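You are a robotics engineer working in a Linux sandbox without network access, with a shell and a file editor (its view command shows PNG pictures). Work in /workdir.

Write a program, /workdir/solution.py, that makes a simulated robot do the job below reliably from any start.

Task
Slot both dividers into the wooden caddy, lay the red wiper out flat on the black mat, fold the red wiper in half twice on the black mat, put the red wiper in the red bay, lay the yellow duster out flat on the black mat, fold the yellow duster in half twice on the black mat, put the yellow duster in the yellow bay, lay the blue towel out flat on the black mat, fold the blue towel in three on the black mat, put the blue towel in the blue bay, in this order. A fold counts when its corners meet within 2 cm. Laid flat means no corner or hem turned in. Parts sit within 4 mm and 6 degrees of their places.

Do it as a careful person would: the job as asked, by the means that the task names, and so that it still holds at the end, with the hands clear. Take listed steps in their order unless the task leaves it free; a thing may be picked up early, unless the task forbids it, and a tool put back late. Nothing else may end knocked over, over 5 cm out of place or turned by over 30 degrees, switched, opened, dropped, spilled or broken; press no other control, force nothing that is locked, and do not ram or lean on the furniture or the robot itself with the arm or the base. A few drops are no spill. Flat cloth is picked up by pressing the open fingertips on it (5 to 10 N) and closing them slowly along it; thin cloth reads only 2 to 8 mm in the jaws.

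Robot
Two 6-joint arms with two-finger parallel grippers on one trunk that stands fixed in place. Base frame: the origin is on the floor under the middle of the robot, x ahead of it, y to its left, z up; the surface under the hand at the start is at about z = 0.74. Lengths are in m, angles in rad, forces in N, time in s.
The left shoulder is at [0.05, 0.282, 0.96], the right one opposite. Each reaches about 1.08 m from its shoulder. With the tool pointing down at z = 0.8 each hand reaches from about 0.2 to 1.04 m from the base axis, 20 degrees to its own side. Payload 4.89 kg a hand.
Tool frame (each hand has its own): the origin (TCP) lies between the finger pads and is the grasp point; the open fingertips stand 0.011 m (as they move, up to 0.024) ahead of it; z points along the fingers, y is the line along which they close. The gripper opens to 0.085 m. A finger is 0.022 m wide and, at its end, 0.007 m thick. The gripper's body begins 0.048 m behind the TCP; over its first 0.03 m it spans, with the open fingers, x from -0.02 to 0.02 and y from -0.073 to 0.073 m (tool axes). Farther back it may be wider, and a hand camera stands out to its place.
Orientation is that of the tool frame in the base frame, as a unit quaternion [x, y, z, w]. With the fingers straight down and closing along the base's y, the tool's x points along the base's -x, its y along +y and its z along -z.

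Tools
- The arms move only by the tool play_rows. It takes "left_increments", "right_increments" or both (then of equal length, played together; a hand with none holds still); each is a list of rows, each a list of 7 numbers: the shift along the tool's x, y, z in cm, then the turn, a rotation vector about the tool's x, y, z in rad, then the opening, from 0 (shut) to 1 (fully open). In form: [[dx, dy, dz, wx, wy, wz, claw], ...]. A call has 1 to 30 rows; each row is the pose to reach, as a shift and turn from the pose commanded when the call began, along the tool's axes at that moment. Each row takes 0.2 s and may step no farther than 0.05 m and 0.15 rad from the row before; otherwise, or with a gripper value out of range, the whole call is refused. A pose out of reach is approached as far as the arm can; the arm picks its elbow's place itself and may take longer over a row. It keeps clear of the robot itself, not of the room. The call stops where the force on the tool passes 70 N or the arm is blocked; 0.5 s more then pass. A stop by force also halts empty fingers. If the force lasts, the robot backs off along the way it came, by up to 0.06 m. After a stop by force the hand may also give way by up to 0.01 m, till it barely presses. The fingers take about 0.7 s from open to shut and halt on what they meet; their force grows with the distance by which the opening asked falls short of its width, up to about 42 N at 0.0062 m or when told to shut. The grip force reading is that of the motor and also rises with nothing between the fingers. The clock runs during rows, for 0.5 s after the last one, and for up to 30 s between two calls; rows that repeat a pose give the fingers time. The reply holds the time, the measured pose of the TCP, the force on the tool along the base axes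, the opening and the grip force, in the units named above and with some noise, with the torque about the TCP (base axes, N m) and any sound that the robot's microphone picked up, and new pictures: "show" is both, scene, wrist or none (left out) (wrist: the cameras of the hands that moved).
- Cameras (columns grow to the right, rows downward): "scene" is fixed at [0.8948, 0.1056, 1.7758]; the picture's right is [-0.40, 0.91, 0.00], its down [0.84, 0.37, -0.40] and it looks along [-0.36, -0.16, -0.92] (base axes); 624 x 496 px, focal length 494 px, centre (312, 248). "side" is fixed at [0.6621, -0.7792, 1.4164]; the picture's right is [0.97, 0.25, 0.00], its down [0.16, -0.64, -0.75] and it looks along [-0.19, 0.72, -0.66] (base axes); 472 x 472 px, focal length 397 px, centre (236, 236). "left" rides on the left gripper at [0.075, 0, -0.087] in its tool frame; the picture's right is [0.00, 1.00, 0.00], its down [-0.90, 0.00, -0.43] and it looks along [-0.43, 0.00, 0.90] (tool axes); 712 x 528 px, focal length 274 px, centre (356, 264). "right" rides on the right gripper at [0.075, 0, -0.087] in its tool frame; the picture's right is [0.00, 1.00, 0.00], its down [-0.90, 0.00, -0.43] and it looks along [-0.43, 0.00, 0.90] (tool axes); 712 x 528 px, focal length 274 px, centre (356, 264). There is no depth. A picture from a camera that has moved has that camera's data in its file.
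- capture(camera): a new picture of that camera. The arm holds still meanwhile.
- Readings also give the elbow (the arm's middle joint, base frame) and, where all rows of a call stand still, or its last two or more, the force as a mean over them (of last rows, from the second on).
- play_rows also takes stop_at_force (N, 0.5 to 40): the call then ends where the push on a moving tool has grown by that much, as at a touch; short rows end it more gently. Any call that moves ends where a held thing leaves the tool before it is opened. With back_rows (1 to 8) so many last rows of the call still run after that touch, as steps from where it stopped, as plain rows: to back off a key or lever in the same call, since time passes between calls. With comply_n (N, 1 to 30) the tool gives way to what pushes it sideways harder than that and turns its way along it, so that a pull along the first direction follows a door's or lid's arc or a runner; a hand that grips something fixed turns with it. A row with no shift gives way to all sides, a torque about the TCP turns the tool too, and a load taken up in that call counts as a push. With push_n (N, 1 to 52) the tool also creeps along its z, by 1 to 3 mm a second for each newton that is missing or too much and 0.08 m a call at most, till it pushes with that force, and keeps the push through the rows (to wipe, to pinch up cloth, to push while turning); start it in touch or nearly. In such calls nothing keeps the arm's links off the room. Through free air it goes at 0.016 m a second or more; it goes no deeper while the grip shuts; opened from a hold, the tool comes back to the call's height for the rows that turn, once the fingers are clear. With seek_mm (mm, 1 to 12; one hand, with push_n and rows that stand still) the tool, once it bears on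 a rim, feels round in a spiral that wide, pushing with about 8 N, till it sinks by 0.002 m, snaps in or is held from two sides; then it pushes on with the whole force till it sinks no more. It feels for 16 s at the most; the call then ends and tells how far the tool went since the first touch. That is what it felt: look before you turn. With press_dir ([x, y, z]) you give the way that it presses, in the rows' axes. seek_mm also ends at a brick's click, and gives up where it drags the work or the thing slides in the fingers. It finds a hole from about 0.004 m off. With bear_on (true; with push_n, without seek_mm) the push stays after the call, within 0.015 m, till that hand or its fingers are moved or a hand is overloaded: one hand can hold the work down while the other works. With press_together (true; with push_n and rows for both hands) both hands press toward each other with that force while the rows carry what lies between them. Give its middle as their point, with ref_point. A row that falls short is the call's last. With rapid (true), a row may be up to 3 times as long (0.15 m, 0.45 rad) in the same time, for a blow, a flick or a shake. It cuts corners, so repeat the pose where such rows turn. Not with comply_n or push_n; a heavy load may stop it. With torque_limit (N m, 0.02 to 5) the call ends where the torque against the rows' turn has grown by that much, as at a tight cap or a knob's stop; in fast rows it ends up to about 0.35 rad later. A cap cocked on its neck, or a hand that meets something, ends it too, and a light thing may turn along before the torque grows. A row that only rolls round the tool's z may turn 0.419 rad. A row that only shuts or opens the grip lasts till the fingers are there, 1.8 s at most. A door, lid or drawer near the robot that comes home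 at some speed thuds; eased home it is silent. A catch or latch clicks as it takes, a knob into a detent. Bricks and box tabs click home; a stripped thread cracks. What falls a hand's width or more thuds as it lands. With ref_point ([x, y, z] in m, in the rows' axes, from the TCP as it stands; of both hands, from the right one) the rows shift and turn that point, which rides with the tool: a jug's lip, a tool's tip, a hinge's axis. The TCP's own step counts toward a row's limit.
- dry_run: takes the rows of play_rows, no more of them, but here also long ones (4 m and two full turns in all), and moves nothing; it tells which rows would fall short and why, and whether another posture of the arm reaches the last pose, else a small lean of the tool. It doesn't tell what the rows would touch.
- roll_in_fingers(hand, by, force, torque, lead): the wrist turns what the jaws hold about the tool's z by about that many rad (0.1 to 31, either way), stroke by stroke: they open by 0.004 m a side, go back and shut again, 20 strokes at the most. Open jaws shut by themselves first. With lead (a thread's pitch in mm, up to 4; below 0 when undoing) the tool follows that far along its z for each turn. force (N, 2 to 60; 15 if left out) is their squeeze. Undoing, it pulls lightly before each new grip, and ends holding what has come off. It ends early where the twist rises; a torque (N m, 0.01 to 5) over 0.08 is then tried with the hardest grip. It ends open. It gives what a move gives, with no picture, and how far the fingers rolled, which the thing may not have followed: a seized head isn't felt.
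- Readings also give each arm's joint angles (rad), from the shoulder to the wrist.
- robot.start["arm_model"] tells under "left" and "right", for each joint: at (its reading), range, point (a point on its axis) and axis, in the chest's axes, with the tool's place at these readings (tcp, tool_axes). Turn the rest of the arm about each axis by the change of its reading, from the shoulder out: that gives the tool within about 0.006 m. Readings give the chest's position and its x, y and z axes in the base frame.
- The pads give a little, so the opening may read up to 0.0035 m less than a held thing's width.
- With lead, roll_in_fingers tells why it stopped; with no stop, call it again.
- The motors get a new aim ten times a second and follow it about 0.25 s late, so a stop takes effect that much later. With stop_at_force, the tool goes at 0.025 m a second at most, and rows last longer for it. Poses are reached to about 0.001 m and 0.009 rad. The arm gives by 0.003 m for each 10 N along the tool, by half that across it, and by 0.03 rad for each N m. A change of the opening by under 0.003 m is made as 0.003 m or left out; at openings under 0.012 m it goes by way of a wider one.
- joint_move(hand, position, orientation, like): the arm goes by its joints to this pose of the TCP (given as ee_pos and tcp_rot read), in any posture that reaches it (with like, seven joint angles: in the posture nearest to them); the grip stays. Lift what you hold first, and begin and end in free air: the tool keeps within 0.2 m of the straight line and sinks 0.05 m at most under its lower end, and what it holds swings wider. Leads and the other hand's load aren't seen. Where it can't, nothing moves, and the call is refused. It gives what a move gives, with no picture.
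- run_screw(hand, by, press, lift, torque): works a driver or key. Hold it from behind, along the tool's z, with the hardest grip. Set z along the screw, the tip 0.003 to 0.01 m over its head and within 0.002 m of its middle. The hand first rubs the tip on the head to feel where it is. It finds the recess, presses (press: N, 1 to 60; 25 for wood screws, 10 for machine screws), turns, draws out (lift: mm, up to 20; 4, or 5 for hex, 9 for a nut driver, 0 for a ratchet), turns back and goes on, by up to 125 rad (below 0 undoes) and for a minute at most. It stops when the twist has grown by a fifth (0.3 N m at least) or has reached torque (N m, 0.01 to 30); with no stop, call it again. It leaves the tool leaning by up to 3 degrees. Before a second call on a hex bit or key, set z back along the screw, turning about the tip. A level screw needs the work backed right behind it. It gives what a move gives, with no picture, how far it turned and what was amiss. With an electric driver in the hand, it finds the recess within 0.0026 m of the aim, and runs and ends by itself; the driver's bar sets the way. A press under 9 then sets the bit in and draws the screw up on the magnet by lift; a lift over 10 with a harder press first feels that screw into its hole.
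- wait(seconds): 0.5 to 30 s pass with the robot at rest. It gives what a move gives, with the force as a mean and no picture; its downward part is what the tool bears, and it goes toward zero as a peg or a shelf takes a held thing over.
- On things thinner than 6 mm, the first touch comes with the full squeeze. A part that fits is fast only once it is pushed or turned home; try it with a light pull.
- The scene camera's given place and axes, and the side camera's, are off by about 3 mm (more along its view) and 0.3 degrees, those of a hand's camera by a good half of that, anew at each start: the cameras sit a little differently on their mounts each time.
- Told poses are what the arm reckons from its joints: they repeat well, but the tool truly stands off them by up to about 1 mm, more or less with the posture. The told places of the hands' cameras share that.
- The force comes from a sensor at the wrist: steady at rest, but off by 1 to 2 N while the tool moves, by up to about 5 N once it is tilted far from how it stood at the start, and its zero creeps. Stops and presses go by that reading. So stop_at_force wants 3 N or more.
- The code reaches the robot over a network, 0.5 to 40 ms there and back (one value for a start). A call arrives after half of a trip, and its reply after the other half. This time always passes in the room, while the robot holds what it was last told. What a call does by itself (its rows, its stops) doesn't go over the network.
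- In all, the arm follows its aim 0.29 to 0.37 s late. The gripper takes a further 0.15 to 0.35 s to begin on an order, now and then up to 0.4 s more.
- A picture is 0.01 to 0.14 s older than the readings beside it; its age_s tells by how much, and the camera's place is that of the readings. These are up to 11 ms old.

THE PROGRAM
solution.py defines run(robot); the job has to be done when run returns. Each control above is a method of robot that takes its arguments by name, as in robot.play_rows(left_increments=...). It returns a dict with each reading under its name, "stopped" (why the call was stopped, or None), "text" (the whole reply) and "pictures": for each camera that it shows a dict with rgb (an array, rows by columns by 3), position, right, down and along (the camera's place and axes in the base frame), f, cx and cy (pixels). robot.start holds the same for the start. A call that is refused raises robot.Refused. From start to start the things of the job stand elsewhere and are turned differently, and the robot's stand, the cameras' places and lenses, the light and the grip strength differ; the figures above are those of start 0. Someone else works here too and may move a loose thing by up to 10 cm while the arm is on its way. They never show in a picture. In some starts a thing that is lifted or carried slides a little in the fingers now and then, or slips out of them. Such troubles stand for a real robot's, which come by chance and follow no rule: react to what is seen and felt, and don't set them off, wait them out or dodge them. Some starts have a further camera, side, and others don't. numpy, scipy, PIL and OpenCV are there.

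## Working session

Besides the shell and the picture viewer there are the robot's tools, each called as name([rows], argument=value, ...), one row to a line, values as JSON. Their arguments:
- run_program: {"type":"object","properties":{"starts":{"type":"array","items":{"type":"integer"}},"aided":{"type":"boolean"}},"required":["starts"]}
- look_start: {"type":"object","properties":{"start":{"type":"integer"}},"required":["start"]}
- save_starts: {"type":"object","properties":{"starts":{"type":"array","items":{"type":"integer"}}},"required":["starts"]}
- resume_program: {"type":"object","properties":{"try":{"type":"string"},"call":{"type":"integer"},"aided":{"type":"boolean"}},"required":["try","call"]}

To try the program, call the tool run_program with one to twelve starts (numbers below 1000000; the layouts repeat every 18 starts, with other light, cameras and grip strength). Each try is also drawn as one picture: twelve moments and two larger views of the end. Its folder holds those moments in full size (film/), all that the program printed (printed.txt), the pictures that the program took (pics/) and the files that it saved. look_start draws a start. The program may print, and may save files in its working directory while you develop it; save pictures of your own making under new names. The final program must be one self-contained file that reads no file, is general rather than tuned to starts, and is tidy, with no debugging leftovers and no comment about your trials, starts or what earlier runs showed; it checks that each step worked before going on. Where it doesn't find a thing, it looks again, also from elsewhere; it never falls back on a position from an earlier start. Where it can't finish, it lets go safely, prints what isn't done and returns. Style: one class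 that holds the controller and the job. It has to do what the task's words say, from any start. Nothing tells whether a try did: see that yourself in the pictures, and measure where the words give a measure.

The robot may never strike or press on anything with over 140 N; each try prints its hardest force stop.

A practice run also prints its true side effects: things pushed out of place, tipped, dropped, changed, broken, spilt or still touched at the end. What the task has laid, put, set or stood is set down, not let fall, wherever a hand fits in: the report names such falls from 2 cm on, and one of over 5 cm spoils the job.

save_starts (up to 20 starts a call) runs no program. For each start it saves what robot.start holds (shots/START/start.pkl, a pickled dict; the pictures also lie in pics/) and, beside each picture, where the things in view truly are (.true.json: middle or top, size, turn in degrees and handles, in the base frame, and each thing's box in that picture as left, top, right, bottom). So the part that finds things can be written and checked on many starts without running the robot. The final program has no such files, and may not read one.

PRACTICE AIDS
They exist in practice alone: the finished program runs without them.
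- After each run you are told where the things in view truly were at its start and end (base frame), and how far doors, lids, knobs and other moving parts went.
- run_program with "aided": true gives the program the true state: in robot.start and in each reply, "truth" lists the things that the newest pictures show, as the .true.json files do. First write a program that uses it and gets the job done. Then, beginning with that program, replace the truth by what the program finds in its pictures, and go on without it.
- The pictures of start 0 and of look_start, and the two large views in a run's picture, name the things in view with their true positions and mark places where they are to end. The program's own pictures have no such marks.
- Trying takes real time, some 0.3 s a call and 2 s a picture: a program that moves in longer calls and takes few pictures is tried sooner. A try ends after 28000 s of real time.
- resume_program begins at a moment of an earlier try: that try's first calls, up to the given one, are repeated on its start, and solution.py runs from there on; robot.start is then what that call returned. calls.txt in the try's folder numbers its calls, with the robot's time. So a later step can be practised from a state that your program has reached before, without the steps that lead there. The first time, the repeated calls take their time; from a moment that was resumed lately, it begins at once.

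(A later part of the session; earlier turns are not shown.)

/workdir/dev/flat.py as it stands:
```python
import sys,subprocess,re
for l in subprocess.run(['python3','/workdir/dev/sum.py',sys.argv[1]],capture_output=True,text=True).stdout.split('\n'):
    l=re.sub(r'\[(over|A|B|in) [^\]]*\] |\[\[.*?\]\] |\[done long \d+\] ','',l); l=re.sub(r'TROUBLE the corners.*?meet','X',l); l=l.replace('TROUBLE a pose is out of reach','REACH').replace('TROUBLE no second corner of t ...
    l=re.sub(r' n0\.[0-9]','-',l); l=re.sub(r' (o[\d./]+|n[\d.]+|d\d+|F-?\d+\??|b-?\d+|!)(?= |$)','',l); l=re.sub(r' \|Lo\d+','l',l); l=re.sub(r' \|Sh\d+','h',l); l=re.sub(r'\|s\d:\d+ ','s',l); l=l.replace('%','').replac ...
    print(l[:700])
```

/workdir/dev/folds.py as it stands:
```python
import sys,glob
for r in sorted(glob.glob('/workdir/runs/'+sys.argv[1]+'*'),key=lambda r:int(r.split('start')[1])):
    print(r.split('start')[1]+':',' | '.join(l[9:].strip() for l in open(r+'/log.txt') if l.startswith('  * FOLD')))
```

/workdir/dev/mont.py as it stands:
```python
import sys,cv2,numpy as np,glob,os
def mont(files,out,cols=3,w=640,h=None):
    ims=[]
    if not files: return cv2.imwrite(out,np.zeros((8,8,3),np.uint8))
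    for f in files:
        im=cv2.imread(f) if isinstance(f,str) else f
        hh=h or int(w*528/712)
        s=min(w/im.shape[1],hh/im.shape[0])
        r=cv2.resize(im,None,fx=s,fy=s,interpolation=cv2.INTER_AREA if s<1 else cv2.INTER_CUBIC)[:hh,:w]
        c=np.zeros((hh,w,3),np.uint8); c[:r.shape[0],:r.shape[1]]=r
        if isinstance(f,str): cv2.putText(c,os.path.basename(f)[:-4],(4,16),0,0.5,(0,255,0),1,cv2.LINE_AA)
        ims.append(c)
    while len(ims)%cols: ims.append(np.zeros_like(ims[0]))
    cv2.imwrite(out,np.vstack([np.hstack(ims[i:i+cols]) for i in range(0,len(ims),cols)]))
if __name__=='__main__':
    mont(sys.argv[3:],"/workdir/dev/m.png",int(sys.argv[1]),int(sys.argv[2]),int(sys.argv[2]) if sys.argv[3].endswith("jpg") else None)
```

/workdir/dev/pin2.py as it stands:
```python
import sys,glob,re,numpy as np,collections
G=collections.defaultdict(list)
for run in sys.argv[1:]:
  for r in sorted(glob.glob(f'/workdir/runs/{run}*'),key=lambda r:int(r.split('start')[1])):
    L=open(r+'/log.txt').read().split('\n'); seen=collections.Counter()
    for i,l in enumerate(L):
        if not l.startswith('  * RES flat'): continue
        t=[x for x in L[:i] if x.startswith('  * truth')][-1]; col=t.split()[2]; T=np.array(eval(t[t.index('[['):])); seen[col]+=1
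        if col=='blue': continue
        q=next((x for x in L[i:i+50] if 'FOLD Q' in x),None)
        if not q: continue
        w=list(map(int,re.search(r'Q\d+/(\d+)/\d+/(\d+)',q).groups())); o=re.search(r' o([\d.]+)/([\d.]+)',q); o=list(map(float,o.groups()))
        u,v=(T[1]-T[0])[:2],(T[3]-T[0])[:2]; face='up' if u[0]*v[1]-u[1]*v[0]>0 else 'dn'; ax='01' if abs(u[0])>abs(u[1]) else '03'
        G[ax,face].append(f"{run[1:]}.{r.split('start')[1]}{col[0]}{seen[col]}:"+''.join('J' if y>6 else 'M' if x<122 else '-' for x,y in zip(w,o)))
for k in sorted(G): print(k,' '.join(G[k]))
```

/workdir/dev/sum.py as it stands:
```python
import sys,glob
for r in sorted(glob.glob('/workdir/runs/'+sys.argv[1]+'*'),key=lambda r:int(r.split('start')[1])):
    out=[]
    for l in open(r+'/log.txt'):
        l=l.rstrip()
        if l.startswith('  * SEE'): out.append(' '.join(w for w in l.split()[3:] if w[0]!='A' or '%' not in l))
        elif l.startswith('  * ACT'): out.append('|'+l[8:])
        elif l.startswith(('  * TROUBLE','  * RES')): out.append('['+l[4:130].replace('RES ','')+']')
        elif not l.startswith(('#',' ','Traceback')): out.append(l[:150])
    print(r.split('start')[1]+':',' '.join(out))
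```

run_program(starts=[0,1,2,3,4,6,7,8,9,13,14,17], aided=true)

```text
start 0: the program ran to its end; ended at 681 s after 389 calls; force stops 0; side effects: wp wiper is still touched; picture: runs/115_start0/film.png
truly, at the start (base frame, m): long divider middle [0.747, -0.226, 0.772], turned -93.0 degrees; short divider middle [0.707, -0.224, 0.772], turned -93.0 degrees; red wiper middle [0.679, 0.157, 0.757], its own corners [[0.66, 0.254, 0.741], [0.626, 0.16, 0.741], [0.69, 0.133, 0.756], [0.663, 0.202, 0.76]], 22% lying open; black mat top [0.412, 0.125, 0.744], turned -90.0 degrees; red bay top [0.372, -0.155, 0.746], turned -90.0 degrees; yellow duster middle [0.84, 0.041, 0.757], its own corners [[0.856, 0.148, 0.744], [0.843, 0.069, 0.741], [0.777, -0.064, 0.741], [0.908, 0.047, 0.741]], 27% lying open; yellow bay top [0.562, -0.155, 0.746], turned -90.0 degrees; blue towel middle [0.606, 0.414, 0.757], its own corners [[0.647, 0.501, 0.741], [0.653, 0.398, 0.741], [0.601, 0.326, 0.741], [0.5, 0.364, 0.741]], 27% lying open; blue bay top [0.467, -0.31, 0.746], turned -90.0 degrees; wooden caddy middle [0.467, -0.225, 0.762], turned -90.0 degrees; divider rest middle [0.727, -0.225, 0.752], turned -93.0 degrees; red scrap tray middle [0.627, 0.565, 0.756], turned -90.0 degrees
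truly, at the end (base frame, m): long divider middle [0.747, -0.226, 0.772], turned -93.0 degrees; short divider middle [0.707, -0.224, 0.772], turned -93.0 degrees; red wiper middle [0.595, -0.04, 1.03], its own corners [[0.618, -0.007, 0.879], [0.6, 0.127, 1.087], [0.58, -0.057, 1.011], [0.637, -0.117, 1.024]], 18% lying open; black mat top [0.412, 0.125, 0.744], turned -90.0 degrees; red bay top [0.372, -0.156, 0.746], turned -90.0 degrees; yellow duster middle [0.84, 0.041, 0.757], its own corners [[0.856, 0.148, 0.744], [0.843, 0.069, 0.741], [0.777, -0.064, 0.741], [0.908, 0.047, 0.741]], 27% lying open; yellow bay top [0.562, -0.156, 0.746], turned -90.0 degrees; blue towel middle [0.606, 0.414, 0.757], its own corners [[0.647, 0.501, 0.741], [0.653, 0.398, 0.741], [0.601, 0.326, 0.741], [0.5, 0.364, 0.741]], 27% lying open; blue bay top [0.467, -0.311, 0.746], turned -90.0 degrees; divider rest middle [0.727, -0.225, 0.752], turned -93.0 degrees; wooden caddy middle [0.467, -0.225, 0.762], turned -90.0 degrees
trouble: the corners of the red cloth do not meet
trouble: the red cloth does not lie in its bay
trouble: the red cloth goes back to the mat

start 1: the program ran to its end; ended at 681 s after 375 calls; force stops 0; side effects: wp wiper is still touched; picture: runs/115_start1/film.png
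truly, at the start (base frame, m): long divider middle [0.806, -0.235, 0.772], turned -95.0 degrees; short divider middle [0.766, -0.232, 0.772], turned -95.0 degrees; red wiper middle [0.73, -0.007, 0.757], its own corners [[0.682, 0.086, 0.741], [0.691, -0.011, 0.741], [0.792, -0.046, 0.741], [0.757, 0.059, 0.741]], 25% lying open; black mat top [0.462, 0.025, 0.744], turned -90.0 degrees; red bay top [0.422, -0.255, 0.746], turned -90.0 degrees; yellow duster middle [0.959, 0.036, 0.754], its own corners [[0.949, 0.148, 0.745], [0.959, 0.052, 0.741], [0.945, -0.09, 0.741], [1.03, 0.049, 0.741]], 26% lying open; yellow bay top [0.612, -0.255, 0.746], turned -90.0 degrees; blue towel middle [0.72, 0.284, 0.754], its own corners [[0.732, 0.382, 0.741], [0.773, 0.289, 0.741], [0.73, 0.195, 0.741], [0.595, 0.231, 0.741]], 33% lying open; blue bay top [0.517, -0.41, 0.746], turned -90.0 degrees; wooden caddy middle [0.517, -0.325, 0.762], turned -90.0 degrees; divider rest middle [0.786, -0.234, 0.752], turned -95.0 degrees
truly, at the end (base frame, m): long divider middle [0.806, -0.235, 0.772], turned -95.0 degrees; short divider middle [0.766, -0.232, 0.772], turned -95.0 degrees; red wiper middle [0.501, -0.027, 0.749], its own corners [[0.636, 0.085, 0.744], [0.39, 0.077, 0.75], [0.369, -0.093, 0.753], [0.604, -0.158, 0.757]], 86% lying open; black mat top [0.462, 0.025, 0.744], turned -90.0 degrees; red bay top [0.422, -0.255, 0.746], turned -90.0 degrees; yellow duster middle [0.959, 0.036, 0.754], its own corners [[0.949, 0.148, 0.745], [0.959, 0.052, 0.741], [0.945, -0.09, 0.741], [1.03, 0.049, 0.741]], 26% lying open; yellow bay top [0.612, -0.255, 0.746], turned -90.0 degrees; blue towel middle [0.72, 0.284, 0.754], its own corners [[0.732, 0.382, 0.741],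 [0.773, 0.289, 0.741], [0.73, 0.195, 0.741], [0.595, 0.231, 0.741]], 33% lying open; blue bay top [0.517, -0.41, 0.746], turned -90.0 degrees; wooden caddy middle [0.517, -0.325, 0.762], turned -90.0 degrees; divider rest middle [0.786, -0.234, 0.752], turned -95.0 degrees
trouble: something slipped out of the fingers

start 2: the program ran to its end; ended at 740 s after 413 calls; force stops 0; side effects: none; picture: runs/115_start2/film.png
truly, at the start (base frame, m): long divider middle [0.865, -0.258, 0.772], turned -88.0 degrees; short divider middle [0.825, -0.259, 0.772], turned -88.0 degrees; red wiper middle [0.769, 0.092, 0.758], its own corners [[0.74, 0.187, 0.756], [0.711, 0.093, 0.741], [0.817, 0.056, 0.741], [0.773, 0.172, 0.741]], 27% lying open; black mat top [0.512, 0.075, 0.744], turned -90.0 degrees; red bay top [0.472, -0.205, 0.746], turned -90.0 degrees; yellow duster middle [0.967, 0.114, 0.754], its own corners [[0.963, 0.228, 0.741], [0.952, 0.137, 0.74], [0.959, -0.035, 0.741], [0.984, 0.149, 0.75]], 25% lying open; yellow bay top [0.662, -0.205, 0.746], turned -90.0 degrees; blue towel middle [0.684, 0.349, 0.756], its own corners [[0.716, 0.425, 0.741], [0.714, 0.32, 0.741], [0.681, 0.248, 0.741], [0.562, 0.387, 0.742]], 35% lying open; blue bay top [0.567, -0.36, 0.746], turned -90.0 degrees; wooden caddy middle [0.567, -0.275, 0.762], turned -90.0 degrees; red scrap tray middle [0.727, 0.515, 0.756], turned -90.0 degrees; divider rest middle [0.845, -0.259, 0.752], turned -88.0 degrees; blue impeller middle [0.677, 0.64, 0.758], turned -78.0 degrees
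truly, at the end (base frame, m): long divider middle [0.865, -0.258, 0.772], turned -88.0 degrees; short divider middle [0.825, -0.259, 0.772], turned -88.0 degrees; red wiper middle [0.454, -0.203, 0.751], its own corners [[0.395, -0.264, 0.747], [0.389, -0.259, 0.749], [0.388, -0.256, 0.756], [0.409, -0.263, 0.758]], 26% lying open; black mat top [0.512, 0.075, 0.744], turned -90.0 degrees; red bay top [0.472, -0.206, 0.746], turned -90.0 degrees; yellow duster middle [0.967, 0.114, 0.754], its own corners [[0.963, 0.228, 0.741], [0.952, 0.137, 0.74], [0.959, -0.035, 0.741], [0.984, 0.149, 0.75]], 25% lying open; yellow bay top [0.662, -0.206, 0.746], turned -90.0 degrees; blue towel middle [0.684, 0.349, 0.756], its own corners [[0.716, 0.425, 0.741], [0.714, 0.32, 0.741], [0.681, 0.248, 0.741], [0.562, 0.387, 0.742]], 35% lying open; blue bay top [0.567, -0.361, 0.746], turned -90.0 degrees; wooden caddy middle [0.567, -0.275, 0.762], turned -90.0 degrees; red scrap tray middle [0.727, 0.515, 0.756], turned -90.0 degrees; blue impeller middle [0.677, 0.64, 0.758], turned -78.0 degrees; cracked impeller middle [0.787, 0.64, 0.758], turned -90.0 degrees
trouble: the red cloth does not lie in its bay
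trouble: the red cloth goes back to the mat

start 3: the program ran to its end; ended at 681 s after 393 calls; force stops 0; side effects: wp wiper is still touched; picture: runs/115_start3/film.png
truly, at the start (base frame, m): long divider middle [0.759, -0.328, 0.772], turned -72.0 degrees; short divider middle [0.721, -0.34, 0.772], turned -72.0 degrees; red wiper middle [0.678, 0.01, 0.754], its own corners [[0.61, 0.095, 0.741], [0.616, 0.013, 0.741], [0.701, -0.025, 0.741], [0.677, 0.074, 0.745]], 30% lying open; black mat top [0.412, 0.025, 0.744], turned -90.0 degrees; red bay top [0.372, -0.255, 0.746], turned -90.0 degrees; yellow duster middle [0.821, 0.035, 0.753], its own corners [[0.815, 0.149, 0.743], [0.803, 0.058, 0.74], [0.768, -0.093, 0.741], [0.904, 0.06, 0.741]], 32% lying open; yellow bay top [0.562, -0.255, 0.746], turned -90.0 degrees; blue towel middle [0.629, 0.283, 0.758], its own corners [[0.653, 0.384, 0.741], [0.683, 0.272, 0.741], [0.654, 0.191, 0.741], [0.504, 0.235, 0.741]], 33% lying open; blue bay top [0.467, -0.41, 0.746], turned -90.0 degrees; wooden caddy middle [0.467, -0.325, 0.762], turned -90.0 degrees; divider rest middle [0.74, -0.334, 0.752], turned -72.0 degrees; red scrap tray middle [0.627, 0.465, 0.756], turned -90.0 degrees
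truly, at the end (base frame, m): long divider middle [0.759, -0.328, 0.772], turned -72.0 degrees; short divider middle [0.721, -0.34, 0.772], turned -72.0 degrees; red wiper middle [0.593, 0.053, 1.022], its own corners [[0.605, 0.012, 1.156], [0.634, 0.039, 0.977], [0.543, 0.043, 0.867], [0.562, 0.008, 0.964]], 12% lying open; black mat top [0.412, 0.025, 0.744], turned -90.0 degrees; red bay top [0.372, -0.255, 0.746], turned -90.0 degrees; yellow duster middle [0.821, 0.035, 0.753], its own corners [[0.815, 0.149, 0.743], [0.803, 0.058, 0.74], [0.768, -0.093, 0.741], [0.904, 0.06, 0.741]], 32% lying open; yellow bay top [0.562, -0.255, 0.746], turned -90.0 degrees; blue towel middle [0.629, 0.283, 0.758], its own corners [[0.653, 0.384, 0.741], [0.683, 0.272, 0.741], [0.654, 0.191, 0.741], [0.504, 0.235, 0.741]], 33% lying open; blue bay top [0.467, -0.41, 0.746], turned -90.0 degrees; wooden caddy middle [0.467, -0.325, 0.762], turned -90.0 degrees; divider rest middle [0.74, -0.334, 0.752], turned -72.0 degrees
trouble: something slipped out of the fingers

start 4: the program ran to its end; ended at 683 s after 401 calls; force stops 0; side effects: wp wiper is still touched; picture: runs/115_start4/film.png
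truly, at the start (base frame, m): long divider middle [0.807, -0.296, 0.772], turned -84.0 degrees; short divider middle [0.767, -0.3, 0.772], turned -84.0 degrees; red wiper middle [0.713, 0.046, 0.756], its own corners [[0.658, 0.137, 0.741], [0.666, 0.048, 0.741], [0.756, 0.022, 0.741], [0.737, 0.111, 0.743]], 22% lying open; black mat top [0.462, 0.025, 0.744], turned -90.0 degrees; red bay top [0.422, -0.255, 0.746], turned -90.0 degrees; yellow duster middle [0.926, 0.032, 0.754], its own corners [[0.902, 0.147, 0.741], [0.901, 0.059, 0.741], [0.915, -0.089, 0.741], [1.004, 0.055, 0.741]], 30% lying open; yellow bay top [0.612, -0.255, 0.746], turned -90.0 degrees; blue towel middle [0.677, 0.297, 0.757], its own corners [[0.746, 0.383, 0.741], [0.731, 0.27, 0.741], [0.674, 0.212, 0.741], [0.557, 0.255, 0.741]], 30% lying open; blue bay top [0.517, -0.41, 0.746], turned -90.0 degrees; divider rest middle [0.787, -0.298, 0.752], turned -84.0 degrees; wooden caddy middle [0.517, -0.325, 0.762], turned -90.0 degrees; short stitching lock middle [0.672, -0.64, 0.748], turned -96.0 degrees; long stitching lock middle [0.802, -0.64, 0.748], turned -87.0 degrees; long stitching lock middle [0.672, -0.69, 0.748], turned -90.0 degrees; medium stitching lock middle [0.802, -0.69, 0.748], turned -93.0 degrees
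truly, at the end (base frame, m): long divider middle [0.807, -0.296, 0.772], turned -84.0 degrees; short divider middle [0.767, -0.3, 0.772], turned -84.0 degrees; red wiper middle [0.601, 0.006, 1.123], its own corners [[0.61, 0.023, 1.247], [0.572, 0.072, 1.075], [0.634, -0.018, 0.962], [0.601, 0.05, 1.074]], 10% lying open; black mat top [0.462, 0.025, 0.744], turned -90.0 degrees; red bay top [0.422, -0.255, 0.746], turned -90.0 degrees; yellow duster middle [0.926, 0.032, 0.754], its own corners [[0.902, 0.147, 0.741], [0.901, 0.059, 0.741], [0.915, -0.089, 0.741], [1.004, 0.055, 0.741]], 30% lying open; yellow bay top [0.612, -0.255, 0.746], turned -90.0 degrees; blue towel middle [0.677, 0.297, 0.757], its own corners [[0.746, 0.383, 0.741], [0.731, 0.27, 0.741], [0.674, 0.212, 0.741], [0.557, 0.255, 0.741]], 30% lying open; blue bay top [0.517, -0.41, 0.746], turned -90.0 degrees; wooden caddy middle [0.517, -0.325, 0.762], turned -90.0 degrees; divider rest middle [0.787, -0.298, 0.752], turned -84.0 degrees
trouble: the corners of the red cloth do not meet

start 6: the program ran to its end; ended at 683 s after 421 calls; force stops 0; side effects: wp duster is still touched; picture: runs/115_start6/film.png
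truly, at the start (base frame, m): long divider middle [0.863, -0.186, 0.772], turned -86.0 degrees; short divider middle [0.823, -0.188, 0.772], turned -86.0 degrees; red wiper middle [0.763, 0.116, 0.756], its own corners [[0.716, 0.207, 0.741], [0.713, 0.115, 0.741], [0.804, 0.081, 0.741], [0.779, 0.192, 0.741]], 25% lying open; black mat top [0.512, 0.075, 0.744], turned -90.0 degrees; red bay top [0.472, -0.205, 0.746], turned -90.0 degrees; yellow duster middle [0.978, 0.13, 0.754], its own corners [[0.94, 0.242, 0.741], [0.98, 0.147, 0.74], [0.982, 0.005, 0.741], [1.061, 0.168, 0.741]], 35% lying open; yellow bay top [0.662, -0.205, 0.746], turned -90.0 degrees; blue towel middle [0.725, 0.375, 0.756], its own corners [[0.764, 0.456, 0.741], [0.782, 0.364, 0.742], [0.708, 0.29, 0.741], [0.629, 0.365, 0.741]], 28% lying open; blue bay top [0.567, -0.36, 0.746], turned -90.0 degrees; wooden caddy middle [0.567, -0.275, 0.762], turned -90.0 degrees; red scrap tray middle [0.727, 0.515, 0.756], turned -90.0 degrees; divider rest middle [0.843, -0.187, 0.752], turned -86.0 degrees; short stitching lock middle [0.722, -0.59, 0.748], turned -96.0 degrees; long stitching lock middle [0.722, -0.64, 0.748], turned -90.0 degrees; long stitching lock middle [0.852, -0.59, 0.748], turned -87.0 degrees; blue impeller middle [0.677, 0.64, 0.758], turned -78.0 degrees
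truly, at the end (base frame, m): long divider middle [0.863, -0.186, 0.772], turned -86.0 degrees; short divider middle [0.823, -0.188, 0.772], turned -86.0 degrees; red wiper middle [0.458, -0.205, 0.751], its own corners [[0.406, -0.27, 0.752], [0.395, -0.255, 0.754], [0.381, -0.245, 0.759], [0.4, -0.269, 0.751]], 28% lying open; black mat top [0.512, 0.075, 0.744], turned -90.0 degrees; red bay top [0.472, -0.205, 0.746], turned -90.0 degrees; yellow duster middle [0.433, 0.105, 0.752], its own corners [[0.402, 0.169, 0.745], [0.403, -0.012, 0.786], [0.461, 0.157, 0.75], [0.517, 0.245, 0.744]], 40% lying open; yellow bay top [0.662, -0.205, 0.746], turned -90.0 degrees; blue towel middle [0.725, 0.375, 0.756], its own corners [[0.764, 0.456, 0.741], [0.782, 0.364, 0.742], [0.708, 0.29, 0.741], [0.629, 0.365, 0.741]], 28% lying open; blue bay top [0.567, -0.36, 0.746], turned -90.0 degrees; wooden caddy middle [0.567, -0.275, 0.762], turned -90.0 degrees

start 7: the program ran to its end; ended at 760 s after 441 calls; force stops 0; side effects: none; picture: runs/115_start7/film.png
truly, at the start (base frame, m): long divider middle [0.693, -0.311, 0.772], turned -100.0 degrees; short divider middle [0.654, -0.304, 0.772], turned -100.0 degrees; red wiper middle [0.625, -0.038, 0.756], its own corners [[0.586, 0.06, 0.76], [0.564, -0.022, 0.741], [0.666, -0.074, 0.741], [0.629, 0.037, 0.743]], 24% lying open; black mat top [0.362, -0.025, 0.744], turned -90.0 degrees; red bay top [0.322, -0.305, 0.746], turned -90.0 degrees; yellow duster middle [0.802, -0.02, 0.753], its own corners [[0.811, 0.097, 0.741], [0.782, 0.007, 0.74], [0.746, -0.125, 0.741], [0.829, 0.009, 0.778]], 23% lying open; yellow bay top [0.512, -0.305, 0.746], turned -90.0 degrees; blue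 towel middle [0.586, 0.245, 0.757], its own corners [[0.622, 0.317, 0.741], [0.583, 0.241, 0.741], [0.557, 0.151, 0.741], [0.473, 0.203, 0.741]], 27% lying open; blue bay top [0.417, -0.46, 0.746], turned -90.0 degrees; divider rest middle [0.673, -0.307, 0.752], turned -100.0 degrees; wooden caddy middle [0.417, -0.375, 0.762], turned -90.0 degrees
truly, at the end (base frame, m): long divider middle [0.693, -0.311, 0.772], turned -100.0 degrees; short divider middle [0.654, -0.304, 0.772], turned -100.0 degrees; red wiper middle [0.423, -0.022, 0.75], its own corners [[0.369, -0.089, 0.76], [0.371, -0.089, 0.746], [0.366, -0.087, 0.745], [0.407, -0.059, 0.745]], 26% lying open; black mat top [0.362, -0.025, 0.744], turned -90.0 degrees; red bay top [0.322, -0.305, 0.746], turned -90.0 degrees; yellow duster middle [0.802, -0.02, 0.753], its own corners [[0.811, 0.097, 0.741], [0.782, 0.007, 0.74], [0.746, -0.125, 0.741], [0.829, 0.009, 0.778]], 23% lying open; yellow bay top [0.512, -0.305, 0.746], turned -90.0 degrees; blue towel middle [0.586, 0.245, 0.757], its own corners [[0.622, 0.317, 0.741], [0.583, 0.241, 0.741], [0.554, 0.151, 0.741], [0.471, 0.204, 0.741]], 27% lying open; blue bay top [0.417, -0.46, 0.746], turned -90.0 degrees; wooden caddy middle [0.417, -0.375, 0.762], turned -90.0 degrees; red scrap tray middle [0.577, 0.415, 0.756], turned -90.0 degrees; blue impeller middle [0.527, 0.54, 0.758], turned -78.0 degrees; divider rest middle [0.673, -0.307, 0.752], turned -100.0 degrees; cracked impeller middle [0.637, 0.54, 0.758], turned -90.0 degrees; short stitching lock middle [0.572, -0.69, 0.748], turned -96.0 degrees
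trouble: the red cloth does not lie in its bay
trouble: the red cloth goes back to the mat
trouble: something slipped out of the fingers

start 8: the program ran to its end; ended at 726 s after 436 calls; force stops 0; side effects: wp duster is still touched; picture: runs/115_start8/film.png
truly, at the start (base frame, m): long divider middle [0.869, -0.218, 0.772], turned -72.0 degrees; short divider middle [0.831, -0.231, 0.772], turned -72.0 degrees; red wiper middle [0.775, 0.136, 0.758], its own corners [[0.716, 0.223, 0.758], [0.71, 0.139, 0.742], [0.831, 0.101, 0.741], [0.793, 0.208, 0.741]], 24% lying open; black mat top [0.512, 0.125, 0.744], turned -90.0 degrees; red bay top [0.472, -0.155, 0.746], turned -90.0 degrees; yellow duster middle [0.973, 0.147, 0.753], its own corners [[0.956, 0.261, 0.741], [0.949, 0.17, 0.74], [0.94, 0.021, 0.741], [0.976, 0.175, 0.763]], 23% lying open; yellow bay top [0.662, -0.155, 0.746], turned -90.0 degrees; blue towel middle [0.685, 0.417, 0.757], its own corners [[0.704, 0.509, 0.741], [0.726, 0.397, 0.741], [0.666, 0.329, 0.741], [0.572, 0.373, 0.741]], 26% lying open; blue bay top [0.567, -0.31, 0.746], turned -90.0 degrees; long stitching lock middle [0.722, -0.59, 0.748], turned -90.0 degrees; short stitching lock middle [0.722, -0.54, 0.748], turned -96.0 degrees; medium stitching lock middle [0.722, -0.64, 0.748], turned -84.0 degrees; red scrap tray middle [0.727, 0.565, 0.756], turned -90.0 degrees
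truly, at the end (base frame, m): long divider middle [0.869, -0.218, 0.772], turned -72.0 degrees; short divider middle [0.831, -0.231, 0.772], turned -72.0 degrees; red wiper middle [0.459, -0.152, 0.752], its own corners [[0.404, -0.212, 0.747], [0.403, -0.209, 0.748], [0.381, -0.212, 0.756], [0.401, -0.198, 0.754]], 28% lying open; black mat top [0.512, 0.125, 0.744], turned -90.0 degrees; red bay top [0.472, -0.155, 0.746], turned -90.0 degrees; yellow duster middle [0.601, -0.015, 0.995], its own corners [[0.614, -0.165, 0.913], [0.59, -0.084, 1.046], [0.604, 0.078, 1.063], [0.614, 0.062, 0.849]], 15% lying open; yellow bay top [0.662, -0.155, 0.746], turned -90.0 degrees; blue towel middle [0.554, -0.308, 0.752], its own corners [[0.433, -0.372, 0.747], [0.407, -0.274, 0.747], [0.679, -0.258, 0.747], [0.673, -0.357, 0.747]], 39% lying open; blue bay top [0.567, -0.31, 0.746], turned -90.0 degrees; wooden caddy middle [0.567, -0.225, 0.762], turned -90.0 degrees; divider rest middle [0.85, -0.224, 0.752], turned -72.0 degrees

start 9: the program ran to its end; ended at 681 s after 384 calls; force stops 0; side effects: none; picture: runs/115_start9/film.png
truly, at the start (base frame, m): long divider middle [0.884, -0.261, 0.772], turned -75.0 degrees; short divider middle [0.845, -0.272, 0.772], turned -75.0 degrees; red wiper middle [0.755, 0.108, 0.756], its own corners [[0.705, 0.199, 0.759], [0.694, 0.117, 0.741], [0.8, 0.088, 0.741], [0.738, 0.187, 0.745]], 21% lying open; black mat top [0.512, 0.075, 0.744], turned -90.0 degrees; red bay top [0.472, -0.205, 0.746], turned -90.0 degrees; yellow duster middle [0.954, 0.109, 0.756], its own corners [[0.992, 0.213, 0.743], [0.954, 0.131, 0.74], [0.879, 0.003, 0.741], [0.961, 0.138, 0.777]], 23% lying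 open; yellow bay top [0.662, -0.205, 0.746], turned -90.0 degrees; blue towel middle [0.748, 0.371, 0.756], its own corners [[0.781, 0.459, 0.741], [0.807, 0.351, 0.742], [0.753, 0.256, 0.744], [0.641, 0.367, 0.741]], 29% lying open; blue bay top [0.567, -0.36, 0.746], turned -90.0 degrees; wooden caddy middle [0.567, -0.275, 0.762], turned -90.0 degrees; red scrap tray middle [0.727, 0.515, 0.756], turned -90.0 degrees; divider rest middle [0.864, -0.267, 0.752], turned -75.0 degrees
truly, at the end (base frame, m): long divider middle [0.884, -0.261, 0.772], turned -75.0 degrees; short divider middle [0.845, -0.272, 0.772], turned -75.0 degrees; red wiper middle [0.458, -0.208, 0.75], its own corners [[0.405, -0.274, 0.752], [0.393, -0.268, 0.751], [0.394, -0.265, 0.753], [0.401, -0.265, 0.755]], 27% lying open; black mat top [0.512, 0.075, 0.744], turned -90.0 degrees; red bay top [0.472, -0.206, 0.746], turned -90.0 degrees; yellow duster middle [0.504, 0.093, 0.746], its own corners [[0.616, 0.229, 0.755], [0.372, 0.209, 0.745], [0.386, -0.043, 0.745], [0.639, -0.024, 0.745]], 98% lying open; yellow bay top [0.662, -0.206, 0.746], turned -90.0 degrees; blue towel middle [0.748, 0.371, 0.756], its own corners [[0.781, 0.459, 0.741], [0.807, 0.351, 0.742], [0.753, 0.256, 0.744], [0.641, 0.367, 0.741]], 29% lying open; blue bay top [0.567, -0.361, 0.746], turned -90.0 degrees; wooden caddy middle [0.567, -0.275, 0.762], turned -90.0 degrees
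trouble: the yellow cloth does not lie in its bay
trouble: the yellow cloth goes back to the mat

start 13: the program ran to its end; ended at 761 s after 420 calls; force stops 0; side effects: none; picture: runs/115_start13/film.png
truly, at the start (base frame, m): long divider middle [0.814, -0.199, 0.772], turned -106.0 degrees; short divider middle [0.776, -0.188, 0.772], turned -106.0 degrees; red wiper middle [0.714, 0.115, 0.757], its own corners [[0.705, 0.214, 0.757], [0.666, 0.129, 0.741], [0.761, 0.063, 0.741], [0.705, 0.186, 0.771]], 22% lying open; black mat top [0.462, 0.125, 0.744], turned -90.0 degrees; red bay top [0.422, -0.155, 0.746], turned -90.0 degrees; yellow duster middle [0.938, 0.138, 0.755], its own corners [[0.928, 0.249, 0.741], [0.933, 0.16, 0.74], [0.888, 0.014, 0.741], [1.014, 0.172, 0.741]], 31% lying open; yellow bay top [0.612, -0.155, 0.746], turned -90.0 degrees; blue towel middle [0.704, 0.37, 0.755], its own corners [[0.75, 0.463, 0.741], [0.742, 0.341, 0.741], [0.7, 0.274, 0.743], [0.719, 0.409, 0.774]], 25% lying open; blue bay top [0.517, -0.31, 0.746], turned -90.0 degrees; wooden caddy middle [0.517, -0.225, 0.762], turned -90.0 degrees; divider rest middle [0.795, -0.194, 0.752], turned -106.0 degrees; red scrap tray middle [0.677, 0.565, 0.756], turned -90.0 degrees; blue impeller middle [0.627, 0.69, 0.758], turned -78.0 degrees; short stitching lock middle [0.672, -0.54, 0.748], turned -96.0 degrees; cracked impeller middle [0.737, 0.69, 0.758], turned -90.0 degrees
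truly, at the end (base frame, m): long divider middle [0.814, -0.199, 0.772], turned -106.0 degrees; short divider middle [0.776, -0.188, 0.772], turned -106.0 degrees; red wiper middle [0.403, -0.157, 0.75], its own corners [[0.342, -0.217, 0.755], [0.345, -0.217, 0.747], [0.34, -0.217, 0.752], [0.34, -0.215, 0.753]], 27% lying open; black mat top [0.462, 0.125, 0.744], turned -90.0 degrees; red bay top [0.422, -0.155, 0.746], turned -90.0 degrees; yellow duster middle [0.507, 0.122, 0.748], its own corners [[0.447, 0.072, 0.745], [0.452, 0.047, 0.745], [0.451, 0.048, 0.753], [0.457, 0.072, 0.745]], 28% lying open; yellow bay top [0.612, -0.155, 0.746], turned -90.0 degrees; blue towel middle [0.547, -0.314, 0.751], its own corners [[0.67, -0.364, 0.747], [0.642, -0.278, 0.747], [0.404, -0.284, 0.753], [0.416, -0.354, 0.75]], 37% lying open; blue bay top [0.517, -0.31, 0.746], turned -90.0 degrees; wooden caddy middle [0.517, -0.225, 0.762], turned -90.0 degrees; red scrap tray middle [0.677, 0.565, 0.756], turned -90.0 degrees; blue impeller middle [0.627, 0.69, 0.758], turned -78.0 degrees; cracked impeller middle [0.737, 0.69, 0.758], turned -90.0 degrees; divider rest middle [0.795, -0.194, 0.752], turned -106.0 degrees
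trouble: a pinch did not take hold

start 14: the program ran to its end; ended at 698 s after 400 calls; force stops 0; side effects: none; picture: runs/115_start14/film.png
truly, at the start (base frame, m): long divider middle [0.727, -0.31, 0.772], turned -79.0 degrees; short divider middle [0.688, -0.318, 0.772], turned -79.0 degrees; red wiper middle [0.609, 0.018, 0.755], its own corners [[0.569, 0.12, 0.756], [0.544, 0.027, 0.741], [0.651, -0.019, 0.741], [0.637, 0.108, 0.741]], 31% lying open; black mat top [0.362, 0.025, 0.744], turned -90.0 degrees; red bay top [0.322, -0.255, 0.746], turned -90.0 degrees; yellow duster middle [0.814, 0.011, 0.753], its own corners [[0.824, 0.125, 0.741], [0.8, 0.038, 0.74], [0.795, -0.139, 0.741], [0.833, 0.056, 0.763]], 23% lying open; yellow bay top [0.512, -0.255, 0.746], turned -90.0 degrees; blue towel middle [0.619, 0.292, 0.758], its own corners [[0.639, 0.372, 0.741], [0.671, 0.321, 0.741], [0.605, 0.2, 0.741], [0.515, 0.245, 0.741]], 25% lying open; blue bay top [0.417, -0.41, 0.746], turned -90.0 degrees; wooden caddy middle [0.417, -0.325, 0.762], turned -90.0 degrees; divider rest middle [0.707, -0.314, 0.752], turned -79.0 degrees; short stitching lock middle [0.572, -0.64, 0.748], turned -96.0 degrees; long stitching lock middle [0.702, -0.64, 0.748], turned -87.0 degrees; red scrap tray middle [0.577, 0.465, 0.756], turned -90.0 degrees; long stitching lock middle [0.572, -0.69, 0.748], turned -90.0 degrees
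truly, at the end (base frame, m): long divider middle [0.727, -0.31, 0.772], turned -79.0 degrees; short divider middle [0.688, -0.318, 0.772], turned -79.0 degrees; red wiper middle [0.304, -0.255, 0.751], its own corners [[0.245, -0.314, 0.747], [0.252, -0.299, 0.749], [0.236, -0.309, 0.761], [0.258, -0.314, 0.762]], 26% lying open; black mat top [0.362, 0.025, 0.744], turned -90.0 degrees; red bay top [0.322, -0.255, 0.746], turned -90.0 degrees; yellow duster middle [0.814, 0.011, 0.753], its own corners [[0.824, 0.125, 0.741], [0.8, 0.038, 0.74], [0.795, -0.139, 0.741], [0.833, 0.056, 0.763]], 23% lying open; yellow bay top [0.512, -0.255, 0.746], turned -90.0 degrees; blue towel middle [0.619, 0.292, 0.758], its own corners [[0.639, 0.372, 0.741], [0.671, 0.321, 0.741], [0.605, 0.2, 0.741], [0.515, 0.245, 0.741]], 25% lying open; blue bay top [0.417, -0.41, 0.746], turned -90.0 degrees; wooden caddy middle [0.417, -0.325, 0.762], turned -90.0 degrees; divider rest middle [0.707, -0.314, 0.752], turned -79.0 degrees; short stitching lock middle [0.572, -0.64, 0.748], turned -96.0 degrees
trouble: the corners of the red cloth do not meet
trouble: a pose is out of reach

start 17: the program ran to its end; ended at 694 s after 386 calls; force stops 0; side effects: wp duster is still touched; picture: runs/115_start17/film.png
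truly, at the start (base frame, m): long divider middle [0.754, -0.154, 0.772], turned -110.0 degrees; short divider middle [0.717, -0.141, 0.772], turned -110.0 degrees; red wiper middle [0.683, 0.217, 0.758], its own corners [[0.639, 0.307, 0.758], [0.635, 0.213, 0.741], [0.721, 0.196, 0.741], [0.661, 0.285, 0.748]], 20% lying open; black mat top [0.412, 0.175, 0.744], turned -90.0 degrees; red bay top [0.372, -0.105, 0.746], turned -90.0 degrees; yellow duster middle [0.912, 0.21, 0.753], its own corners [[0.871, 0.312, 0.741], [0.905, 0.226, 0.74], [0.951, 0.083, 0.741], [0.953, 0.276, 0.741]], 31% lying open; yellow bay top [0.562, -0.105, 0.746], turned -90.0 degrees; blue towel middle [0.669, 0.463, 0.756], its own corners [[0.7, 0.544, 0.741], [0.724, 0.439, 0.741], [0.664, 0.376, 0.741], [0.562, 0.444, 0.743]], 25% lying open; blue bay top [0.467, -0.26, 0.746], turned -90.0 degrees; wooden caddy middle [0.467, -0.175, 0.762], turned -90.0 degrees; divider rest middle [0.735, -0.147, 0.752], turned -110.0 degrees; red scrap tray middle [0.627, 0.615, 0.756], turned -90.0 degrees; blue impeller middle [0.577, 0.74, 0.758], turned -78.0 degrees; cracked impeller middle [0.687, 0.74, 0.758], turned -90.0 degrees
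truly, at the end (base frame, m): long divider middle [0.754, -0.154, 0.772], turned -110.0 degrees; short divider middle [0.717, -0.141, 0.772], turned -110.0 degrees; red wiper middle [0.359, -0.106, 0.75], its own corners [[0.307, -0.167, 0.755], [0.304, -0.168, 0.747], [0.292, -0.163, 0.754], [0.29, -0.157, 0.757]], 27% lying open; black mat top [0.412, 0.175, 0.744], turned -90.0 degrees; red bay top [0.372, -0.105, 0.746], turned -90.0 degrees; yellow duster middle [0.6, 0.02, 0.971], its own corners [[0.642, 0.153, 0.885], [0.606, -0.068, 0.822], [0.617, -0.118, 1.069], [0.624, 0.08, 1.072]], 13% lying open; yellow bay top [0.562, -0.105, 0.746], turned -90.0 degrees; blue towel middle [0.464, -0.267, 0.751], its own corners [[0.597, -0.221, 0.747], [0.584, -0.3, 0.753], [0.329, -0.292, 0.752], [0.325, -0.27, 0.748]], 36% lying open; blue bay top [0.467, -0.26, 0.746], turned -90.0 degrees; divider rest middle [0.735, -0.147, 0.752], turned -110.0 degrees; wooden caddy middle [0.467, -0.175, 0.762], turned -90.0 degrees
```

```bash
cd /workdir; python3 dev/flat.py 115 | cut -c1-330; python3 dev/folds.py 115 | cut -c1-900; python3 dev/pin2.py 115
```

```text
0: 22 Slh 82 P98 s97 s98 s98 [flat 190] 49 29 [X] 29 Sllh 63 P92 P97 s99 [flat 467] 50 26 [TROUBLE the red cloth does not lie in its bay] [TROUBLE the red cloth goes back to the mat] 20 Sll
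1: 25 Sh 43 Slh 93 Sh [TROUBLE something slipped out of the fingers] 30 Sh-h 66 P84 P86 P87 s86 s87 Sh 97 s98 s97 s96 s96 P95 s95 s96 s97 s97 P97 s96 s96 s96 s97 P
2: 27 Slh 85 P98 s99 s99 [flat 167] 52 27 [TROUBLE the red cloth does not lie in its bay] [TROUBLE the red cloth goes back to the mat] 23 Slh 88 P79 P86 s87 s87 P85 Sh 70 P93 s93 s95 s97 [flat 628] 51 26
3: 30 Slh 47 Sh-h 45 S [TROUBLE something slipped out of the fingers] 30 Slh 82 P92 P91 Sh 78 P78 P91 Sh 94 s95 s97 s98 s97 s97 s97 P92 Sh
4: 22 Sh 61 P95 s96 s96 s96 s96 P97 s99 s99 P98 s100 [flat 260] 51 31 [X] 31 Sllhllh 72 Sh 46 Sll
6: 25 Slh-h-lh 75 P86 P92 P85 Sh 49 Sh-h 90 P90 P94 s96 s97 s97 s99 [flat 500] 50 27 [stowed 602] 35 Slh
7: 24 Sh 73 P96 s97 s98 s99 [flat 160] 51 26 [TROUBLE the red cloth does not lie in its bay] [TROUBLE the red cloth goes back to the mat] 26 Sl [TROUBLE something slipped out of the fingers] 28 Slh-h-lh 97 Sh 83 P90 s96 s96 s97 s97 [flat 677] 49 26
8: 24 Slh 43 Slh 48 Sh 87 P93 s99 s99 [flat 305] 51 28 [stowed 415] 26 Sh-h 73 Sh 90 P96 s95 s95 s96 [flat 614] 41 [stowed 687] 23 Sh
9: 21 Slh 77 P94 s95 s96 s99 [flat 187] 53 27 [stowed 299] 23 Sh 97 s98 s98 [flat 380] 50 26 [TROUBLE the yellow cloth does not lie in its bay] [TROUBLE the yellow cloth goes back to the mat] 22 Sh 31 Sh 83 P92 s98 s2:9
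13: 22 Slh 78 P96 s98 s100 s99 [flat 187] 53 26 [stowed 300] 25 Sh 61 P96 s99 [flat 408] [TROUBLE a pinch did not take hold] 89 s89 s90 P97 [flat 481] 39 [stowed 556] 31 Sh 75 P98 s98 s99 [flat 680] 53 28
14: 31 Sh 70 P93 P94 s97 s97 s98 s99 [flat 184] 52 27 [X] 27 Slh 59 Sh 39 Sh [REACH] 28 Sh 95 P96 s97 s98 s97 [flat 587] 51 26 [stowed 696]
17: 20 Slh 81 P90 s93 P88 P87 Sh 80 P79 P93 s96 s97 [flat 352] 49 27 [stowed 467] 25 Sh 96 P98 s100 s100 [flat 582] 35 [stowed 653] 31 Sh

0: g43 o2.0/2.4 | air L-3,-9 R-3,-7 | down L1,-7 R-3,-8 h19 | Q251/134/262/114 a6 o2.0/2.4 d231 F2 L-1,-6 R-7,-7 h25 | c-1.7 | air 18,-4 -6,-2 -4,-1 -8,6 | down 23,-8 -1,-4 2,-2 -23,12 =51 h32 | Q127/128/143/159 a15 o6.4 o3.6 22,-8 -2,-4 2,-2 -23,14 =51 h26 | g39 o2.4/2.4 | air L4,-7 R-1,-2 | down L-2,11 R1,2 h18 | Q255/123/257/128 a5 o2.4/2.4 d237 F1 L1,11 R-1,2 h13 | c1.5 | air -4,-2 -13,6 9,0 8,-4 | down -8,2 8,-6 11,0 -12,4 =24 h32 | Q128/131/131/139 a6 o3.2 o8.0 -8,2 8,-6 12,0 -11,4 =24 h25 | air L-56,-94 R-19,-12 | down L-62,-157 R-24,6 h53 | BAY o8.0 L-59,-158 R-24,6 h54 | BAY ! L-59,-158 R-24,6 h54
1: 
2: g43 o2.4/2.7 | air L2,0 R1,1 | down L7,3 R2,2 h19 | Q256/131/259/127 a2 o2.4/2.7 d241 F3 L4,2 R2,0 h8 | c3.3 | air 2,1 4,-4 -2,-2 -4,4 | down -2,-1 4,2 6,-5 -6,5 =18 h30 | Q125/130/135/134 a4 o3.7 o4.4 -4,-1 2,2 5,-5 -4,4 =15 h12 | air L-58,-71 R-16,8 | down L-107,-111 R-17,11 h63 | BAY o9.2 L-106,-111 R-17,10 h63 | BAY ! L-106,-111 R-17,10 h63 | g39 o2.7/2.7 | air L1,5 R0,-6 | down L3,1 R3,5 h19 | Q255/129/258/128 a5 o2.7/2.7 d236 F2 L3,1 R2,5 h12 | c1.0 | air -6,2 4,-2 5,-4 -4,4 | down -6,2 5,-4 5,-2 -3,4 =14 h33 | Q127/129/132/135 a4 o3.7 o4.1 -6,3 4,-5 4,-1 -2,3 =14 h16 | air -2,5 5,-1 4,-5 -7,2 | down 0,4 6,-2 7,-4 -14,2 =22 h22
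3: 
4: g43 o1.9/1.9 | air L5,1 R-1,0 | down L1,1 R2,-1 h18 | Q255/126/253/130 a3 o1.9/1.9 d236 F3 L2,1 R2,-1 h16 | c-8.2 | air 1,1 23,-16 -2,2 -21,12 | down -1,3 6,-3 -38,21 32,-21 =82 h40 | Q146/137/137/163 a15 o2.9 o2.9 -1,2 -36,21 7,-2 31,-22 =80 h26
6: g43 o1.9/1.9 | air L0,2 R-5,8 | down L1,-4 R-5,7 h19 | Q254/129/261/128 a5 o1.9/1.9 d231 F1 L1,-4 R-5,8 h12 | c0.0 | air -5,6 -2,-3 10,-7 -2,5 | down 10,-8 -8,1 0,3 -1,5 =20 h34 | Q128/127/135/140 a10 o3.2 o8.9 9,-8 -8,1 0,3 -2,5 =19 h17 | air -11,3 1,2 14,-8 -3,3 | down -4,9 -10,10 0,-5 14,-15 =36 h23 | BAY o10.3 -4,9 -10,10 0,-5 14,-15 =36 h20
7: g39 o2.8/2.8 | air L3,1 R6,2 | down L5,2 R1,2 h19 | Q258/130/257/128 a3 o2.8/2.8 d233 F2 L3,2 R1,1 h10 | c1.8 | air 2,4 6,-12 -3,3 -5,6 | down 3,4 -4,-2 5,-6 -4,6 =16 h32 | Q127/132/138/135 a6 o3.6 o4.0 3,3 -5,-2 5,-6 -4,5 =15 h15 | air L-54,-110 R-18,10 | down L-28,-166 R-18,10 h65 | BAY o9.2 L-26,-165 R-18,9 h65 | BAY ! L-26,-165 R-18,9 h65 | g43 o2.8/2.4 | air L2,4 R-14,-15 | down L-1,-2 R-3,-8 h21 | Q256/127/256/127 a2 o2.8/2.4 d243 F3 L0,-2 R-3,-10 h19 | c1.5 | air 3,-3 5,3 9,6 -17,-6 | down 12,7 -28,-24 7,8 8,9 =51 h43 | Q127/128/129/131 a7 o3.2 o4.4 12,6 -29,-22 7,8 9,8 =51 h22
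8: g43 o2.4/2.9 | air L-2,2 R-5,-8 | down L0,0 R4,1 h21 | Q256/129/255/127 a2 o2.4/2.9 d234 F1 L0,0 R5,0 h13 | c3.0 | air -3,-2 -11,-3 14,13 -1,-7 | down -11,-3 -5,-5 13,14 2,-5 =29 h33 | Q128/135/144/140 a13 o2.4 o3.5 -12,-3 -4,-6 14,13 2,-5 =30 h30 | air -5,6 -9,1 19,6 -5,-13 | down -6,4 -6,1 -4,-10 17,4 =25 h32 | BAY o2.9 -7,4 -6,1 -4,-10 16,4 =25 h27 | g39 o2.4/2.9 | 50 45 | down 36,-143 -60,-128 -40,140 64,132 h21 | Q281/103/281/101 a5 o2.4/2.9 39,-141 -61,-130 -40,138 62,132 h11 | air 92,46 115,-39 -94,-49 -113,41 | down 106,56 132,-42 -128,-52 -110,40 h26 | BAY o6.4 115,57 141,-41 -131,-57 -125,42 h24
9: g39 o2.8/2.8 | air L0,4 R0,-1 | down L2,4 R3,-1 h18 | Q259/125/255/129 a2 o2.8/2.8 d236 F0 L2,5 R3,-1 h10 | c-0.2 | air -6,4 6,-1 4,-3 -6,0 | down 6,-2 6,-4 -8,6 -4,-1 =18 h31 | Q125/130/136/138 a7 o4.0 o4.0 5,-1 7,-3 -9,6 -4,-1 =18 h22 | air -8,10 8,-2 5,-4 -6,-4 | down 6,-1 -6,6 4,-3 -4,-3 =14 h26 | BAY o4.0 5,0 -7,6 4,-3 -3,-3 =14 h20 | g43 o2.0/2.0 | air L-1,4 R-1,-5 | down L1,6 R1,-4 h20 | Q257/128/256/125 a2 o2.0/2.0 d249 F1? L0,6 R1,-2 h9 | c-0.7 | air 0,0 4,-2 4,0 -8,2 | down -2,1 6,-3 4,0 -8,2 =15 h30 | Q127/132/130/134 a4 o2.8 o3.2 -2,0 5,-4 4,0 -7,2 =14 h17 | air L0,-5 R-25,14 | down L106,-2 R-28,12 h54 | BAY o8.8 L107,-5 R-28,12 h55 | BAY ! L107,-5 R-28,12 h55
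13: g39 o2.7/2.4 | air L-2,2 R1,-3 | down L2,-1 R1,1 h18 | Q258/127/257/130 a3 o2.7/2.4 d234 F3 L2,0 R0,1 h8 | c0.0 | air -2,2 -2,-2 3,0 2,0 | down -7,0 2,0 4,-2 2,2 =11 h32 | Q127/131/129/134 a2 o3.7 o4.1 -8,0 2,0 4,-2 1,1 =13 h13 | air -6,-3 2,-1 3,4 2,1 | down -3,0 2,0 2,-2 0,0 =9 h19 | BAY o3.7 -3,0 2,0 2,-2 0,0 =9 h15 | g43 o8.5/2.4 | g39 o2.7/2.7 | 44 46 | down 52,128 -50,132 -45,-140 42,-122 h27 | Q281/95/277/105 a6 o2.7/2.7 54,130 -48,134 -48,-138 41,-125 h20 | air -96,36 -88,-58 101,-14 84,36 | down -118,39 -94,-45 112,-31 98,38 h33 | BAY o4.1 -137,44 -109,-42 129,-36 117,34 h22 | g43 o2.0/2.0 | air L-5,-6 R-1,-4 | down L-2,-2 R-1,-5 h19 | Q253/128/257/128 a2 o2.0/2.0 d243 F2 L-2,-2 R-1,-4 h8 | c5.8 | air 5,-10 -2,14 -1,8 -1,-12 | down 6,-12 -2,12 -4,-12 0,12 =26 h26 | Q128/140/148/126 a20 o2.0 o2.7 5,-12 0,13 -5,-12 1,12 =26 h15
14: g43 o2.3/2.3 | air L0,5 R5,-8 | down L1,-5 R4,-3 h18 | Q256/128/259/128 a2 o2.3/2.3 d240 F2 L1,-4 R2,-4 h13 | c-2.0 | air 22,-10 -12,4 -6,3 -4,3 | down 22,-17 -18,6 -3,7 0,3 =46 h29 | Q129/121/133/161 a16 o2.9 o3.2 22,-17 -19,6 -1,3 -3,7 =47 h29 | g39 o2.3/2.9 | air L1,0 R-12,-12 | down L3,-1 R14,12 h18 | Q259/127/258/127 a2 o2.3/2.9 d239 F2 L2,-1 R13,12 h13 | c-1.0 | air 0,5 -7,-8 7,0 1,3 | down -3,4 -7,-12 8,2 2,6 =23 h30 | Q127/129/132/134 a4 o3.5 o4.3 -2,5 -8,-11 8,2 2,5 =23 h17 | air 2,10 -7,-4 7,-1 -3,-6 | down 3,5 -4,-10 12,0 -10,5 =23 h23 | BAY o8.1 3,5 -4,-10 12,0 -10,5 =23 h23
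17: g39 o2.3/2.3 | air L-3,0 R2,5 | down L3,2 R-1,-5 h19 | Q255/125/255/128 a3 o2.3/2.3 d235 F0 L3,3 R-1,-5 h12 | c0.5 | air -3,4 -8,0 6,-2 5,-2 | down -10,3 4,0 6,-4 0,2 =19 h33 | Q127/129/130/135 a3 o3.2 o4.1 -10,4 4,0 6,-4 -2,2 =19 h17 | air -9,3 -3,-4 7,-2 6,3 | down -6,4 6,0 -8,4 8,-8 =21 h24 | BAY o7.5 -6,4 6,-1 -9,3 8,-7 =20 h22 | g43 o2.0/2.3 | 55 36 | down -30,150 53,124 32,-148 -56,-125 h26 | Q283/92/291/80 a7 o2.0/2.3 -25,147 50,121 29,-144 -53,-125 h24 | air -84,-47 -114,23 96,21 101,2 | down -127,-46 -106,26 114,21 118,-1 h40 | BAY o4.3 -138,-50 -125,29 130,21 134,-1 h30
('01', 'dn') 15.7r2:-- 15.14r1:--
('01', 'up') 15.2r2:-- 15.8r1:-- 15.9r1:-- 15.9y1:-- 15.14r2:--
('03', 'dn') 15.0r2:-- 15.2r1:-- 15.7r1:--
('03', 'up') 15.0r1:-M 15.4r1:-- 15.6r1:-- 15.13r1:-- 15.13y1:-- 15.17r1:--
```

```bash
cd /workdir; python3 - <<'E'
import glob,sys
sys.path.insert(0,'dev')
from mont import mont
F=[]
for k in (0,2,4,6,7,8):
    fs=sorted(glob.glob(f'runs/115_start{k}/[fg][0-9]*.jpg'),key=lambda f:f[-7:])
    for i,f in enumerate(fs):
        if '/g' in f and i+1<len(fs): F+=fs[i-1:i+2]
mont(F,'dev/m.png',6,270,270); print([f[9:] for f in F[::3]])
E
```

```text
['start0/f133.jpg', 'start0/f289.jpg', 'start2/f124.jpg', 'start2/f374.jpg', 'start4/f160.jpg', 'start6/f328.jpg', 'start7/f112.jpg', 'start7/f418.jpg', 'start8/f211.jpg']
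```

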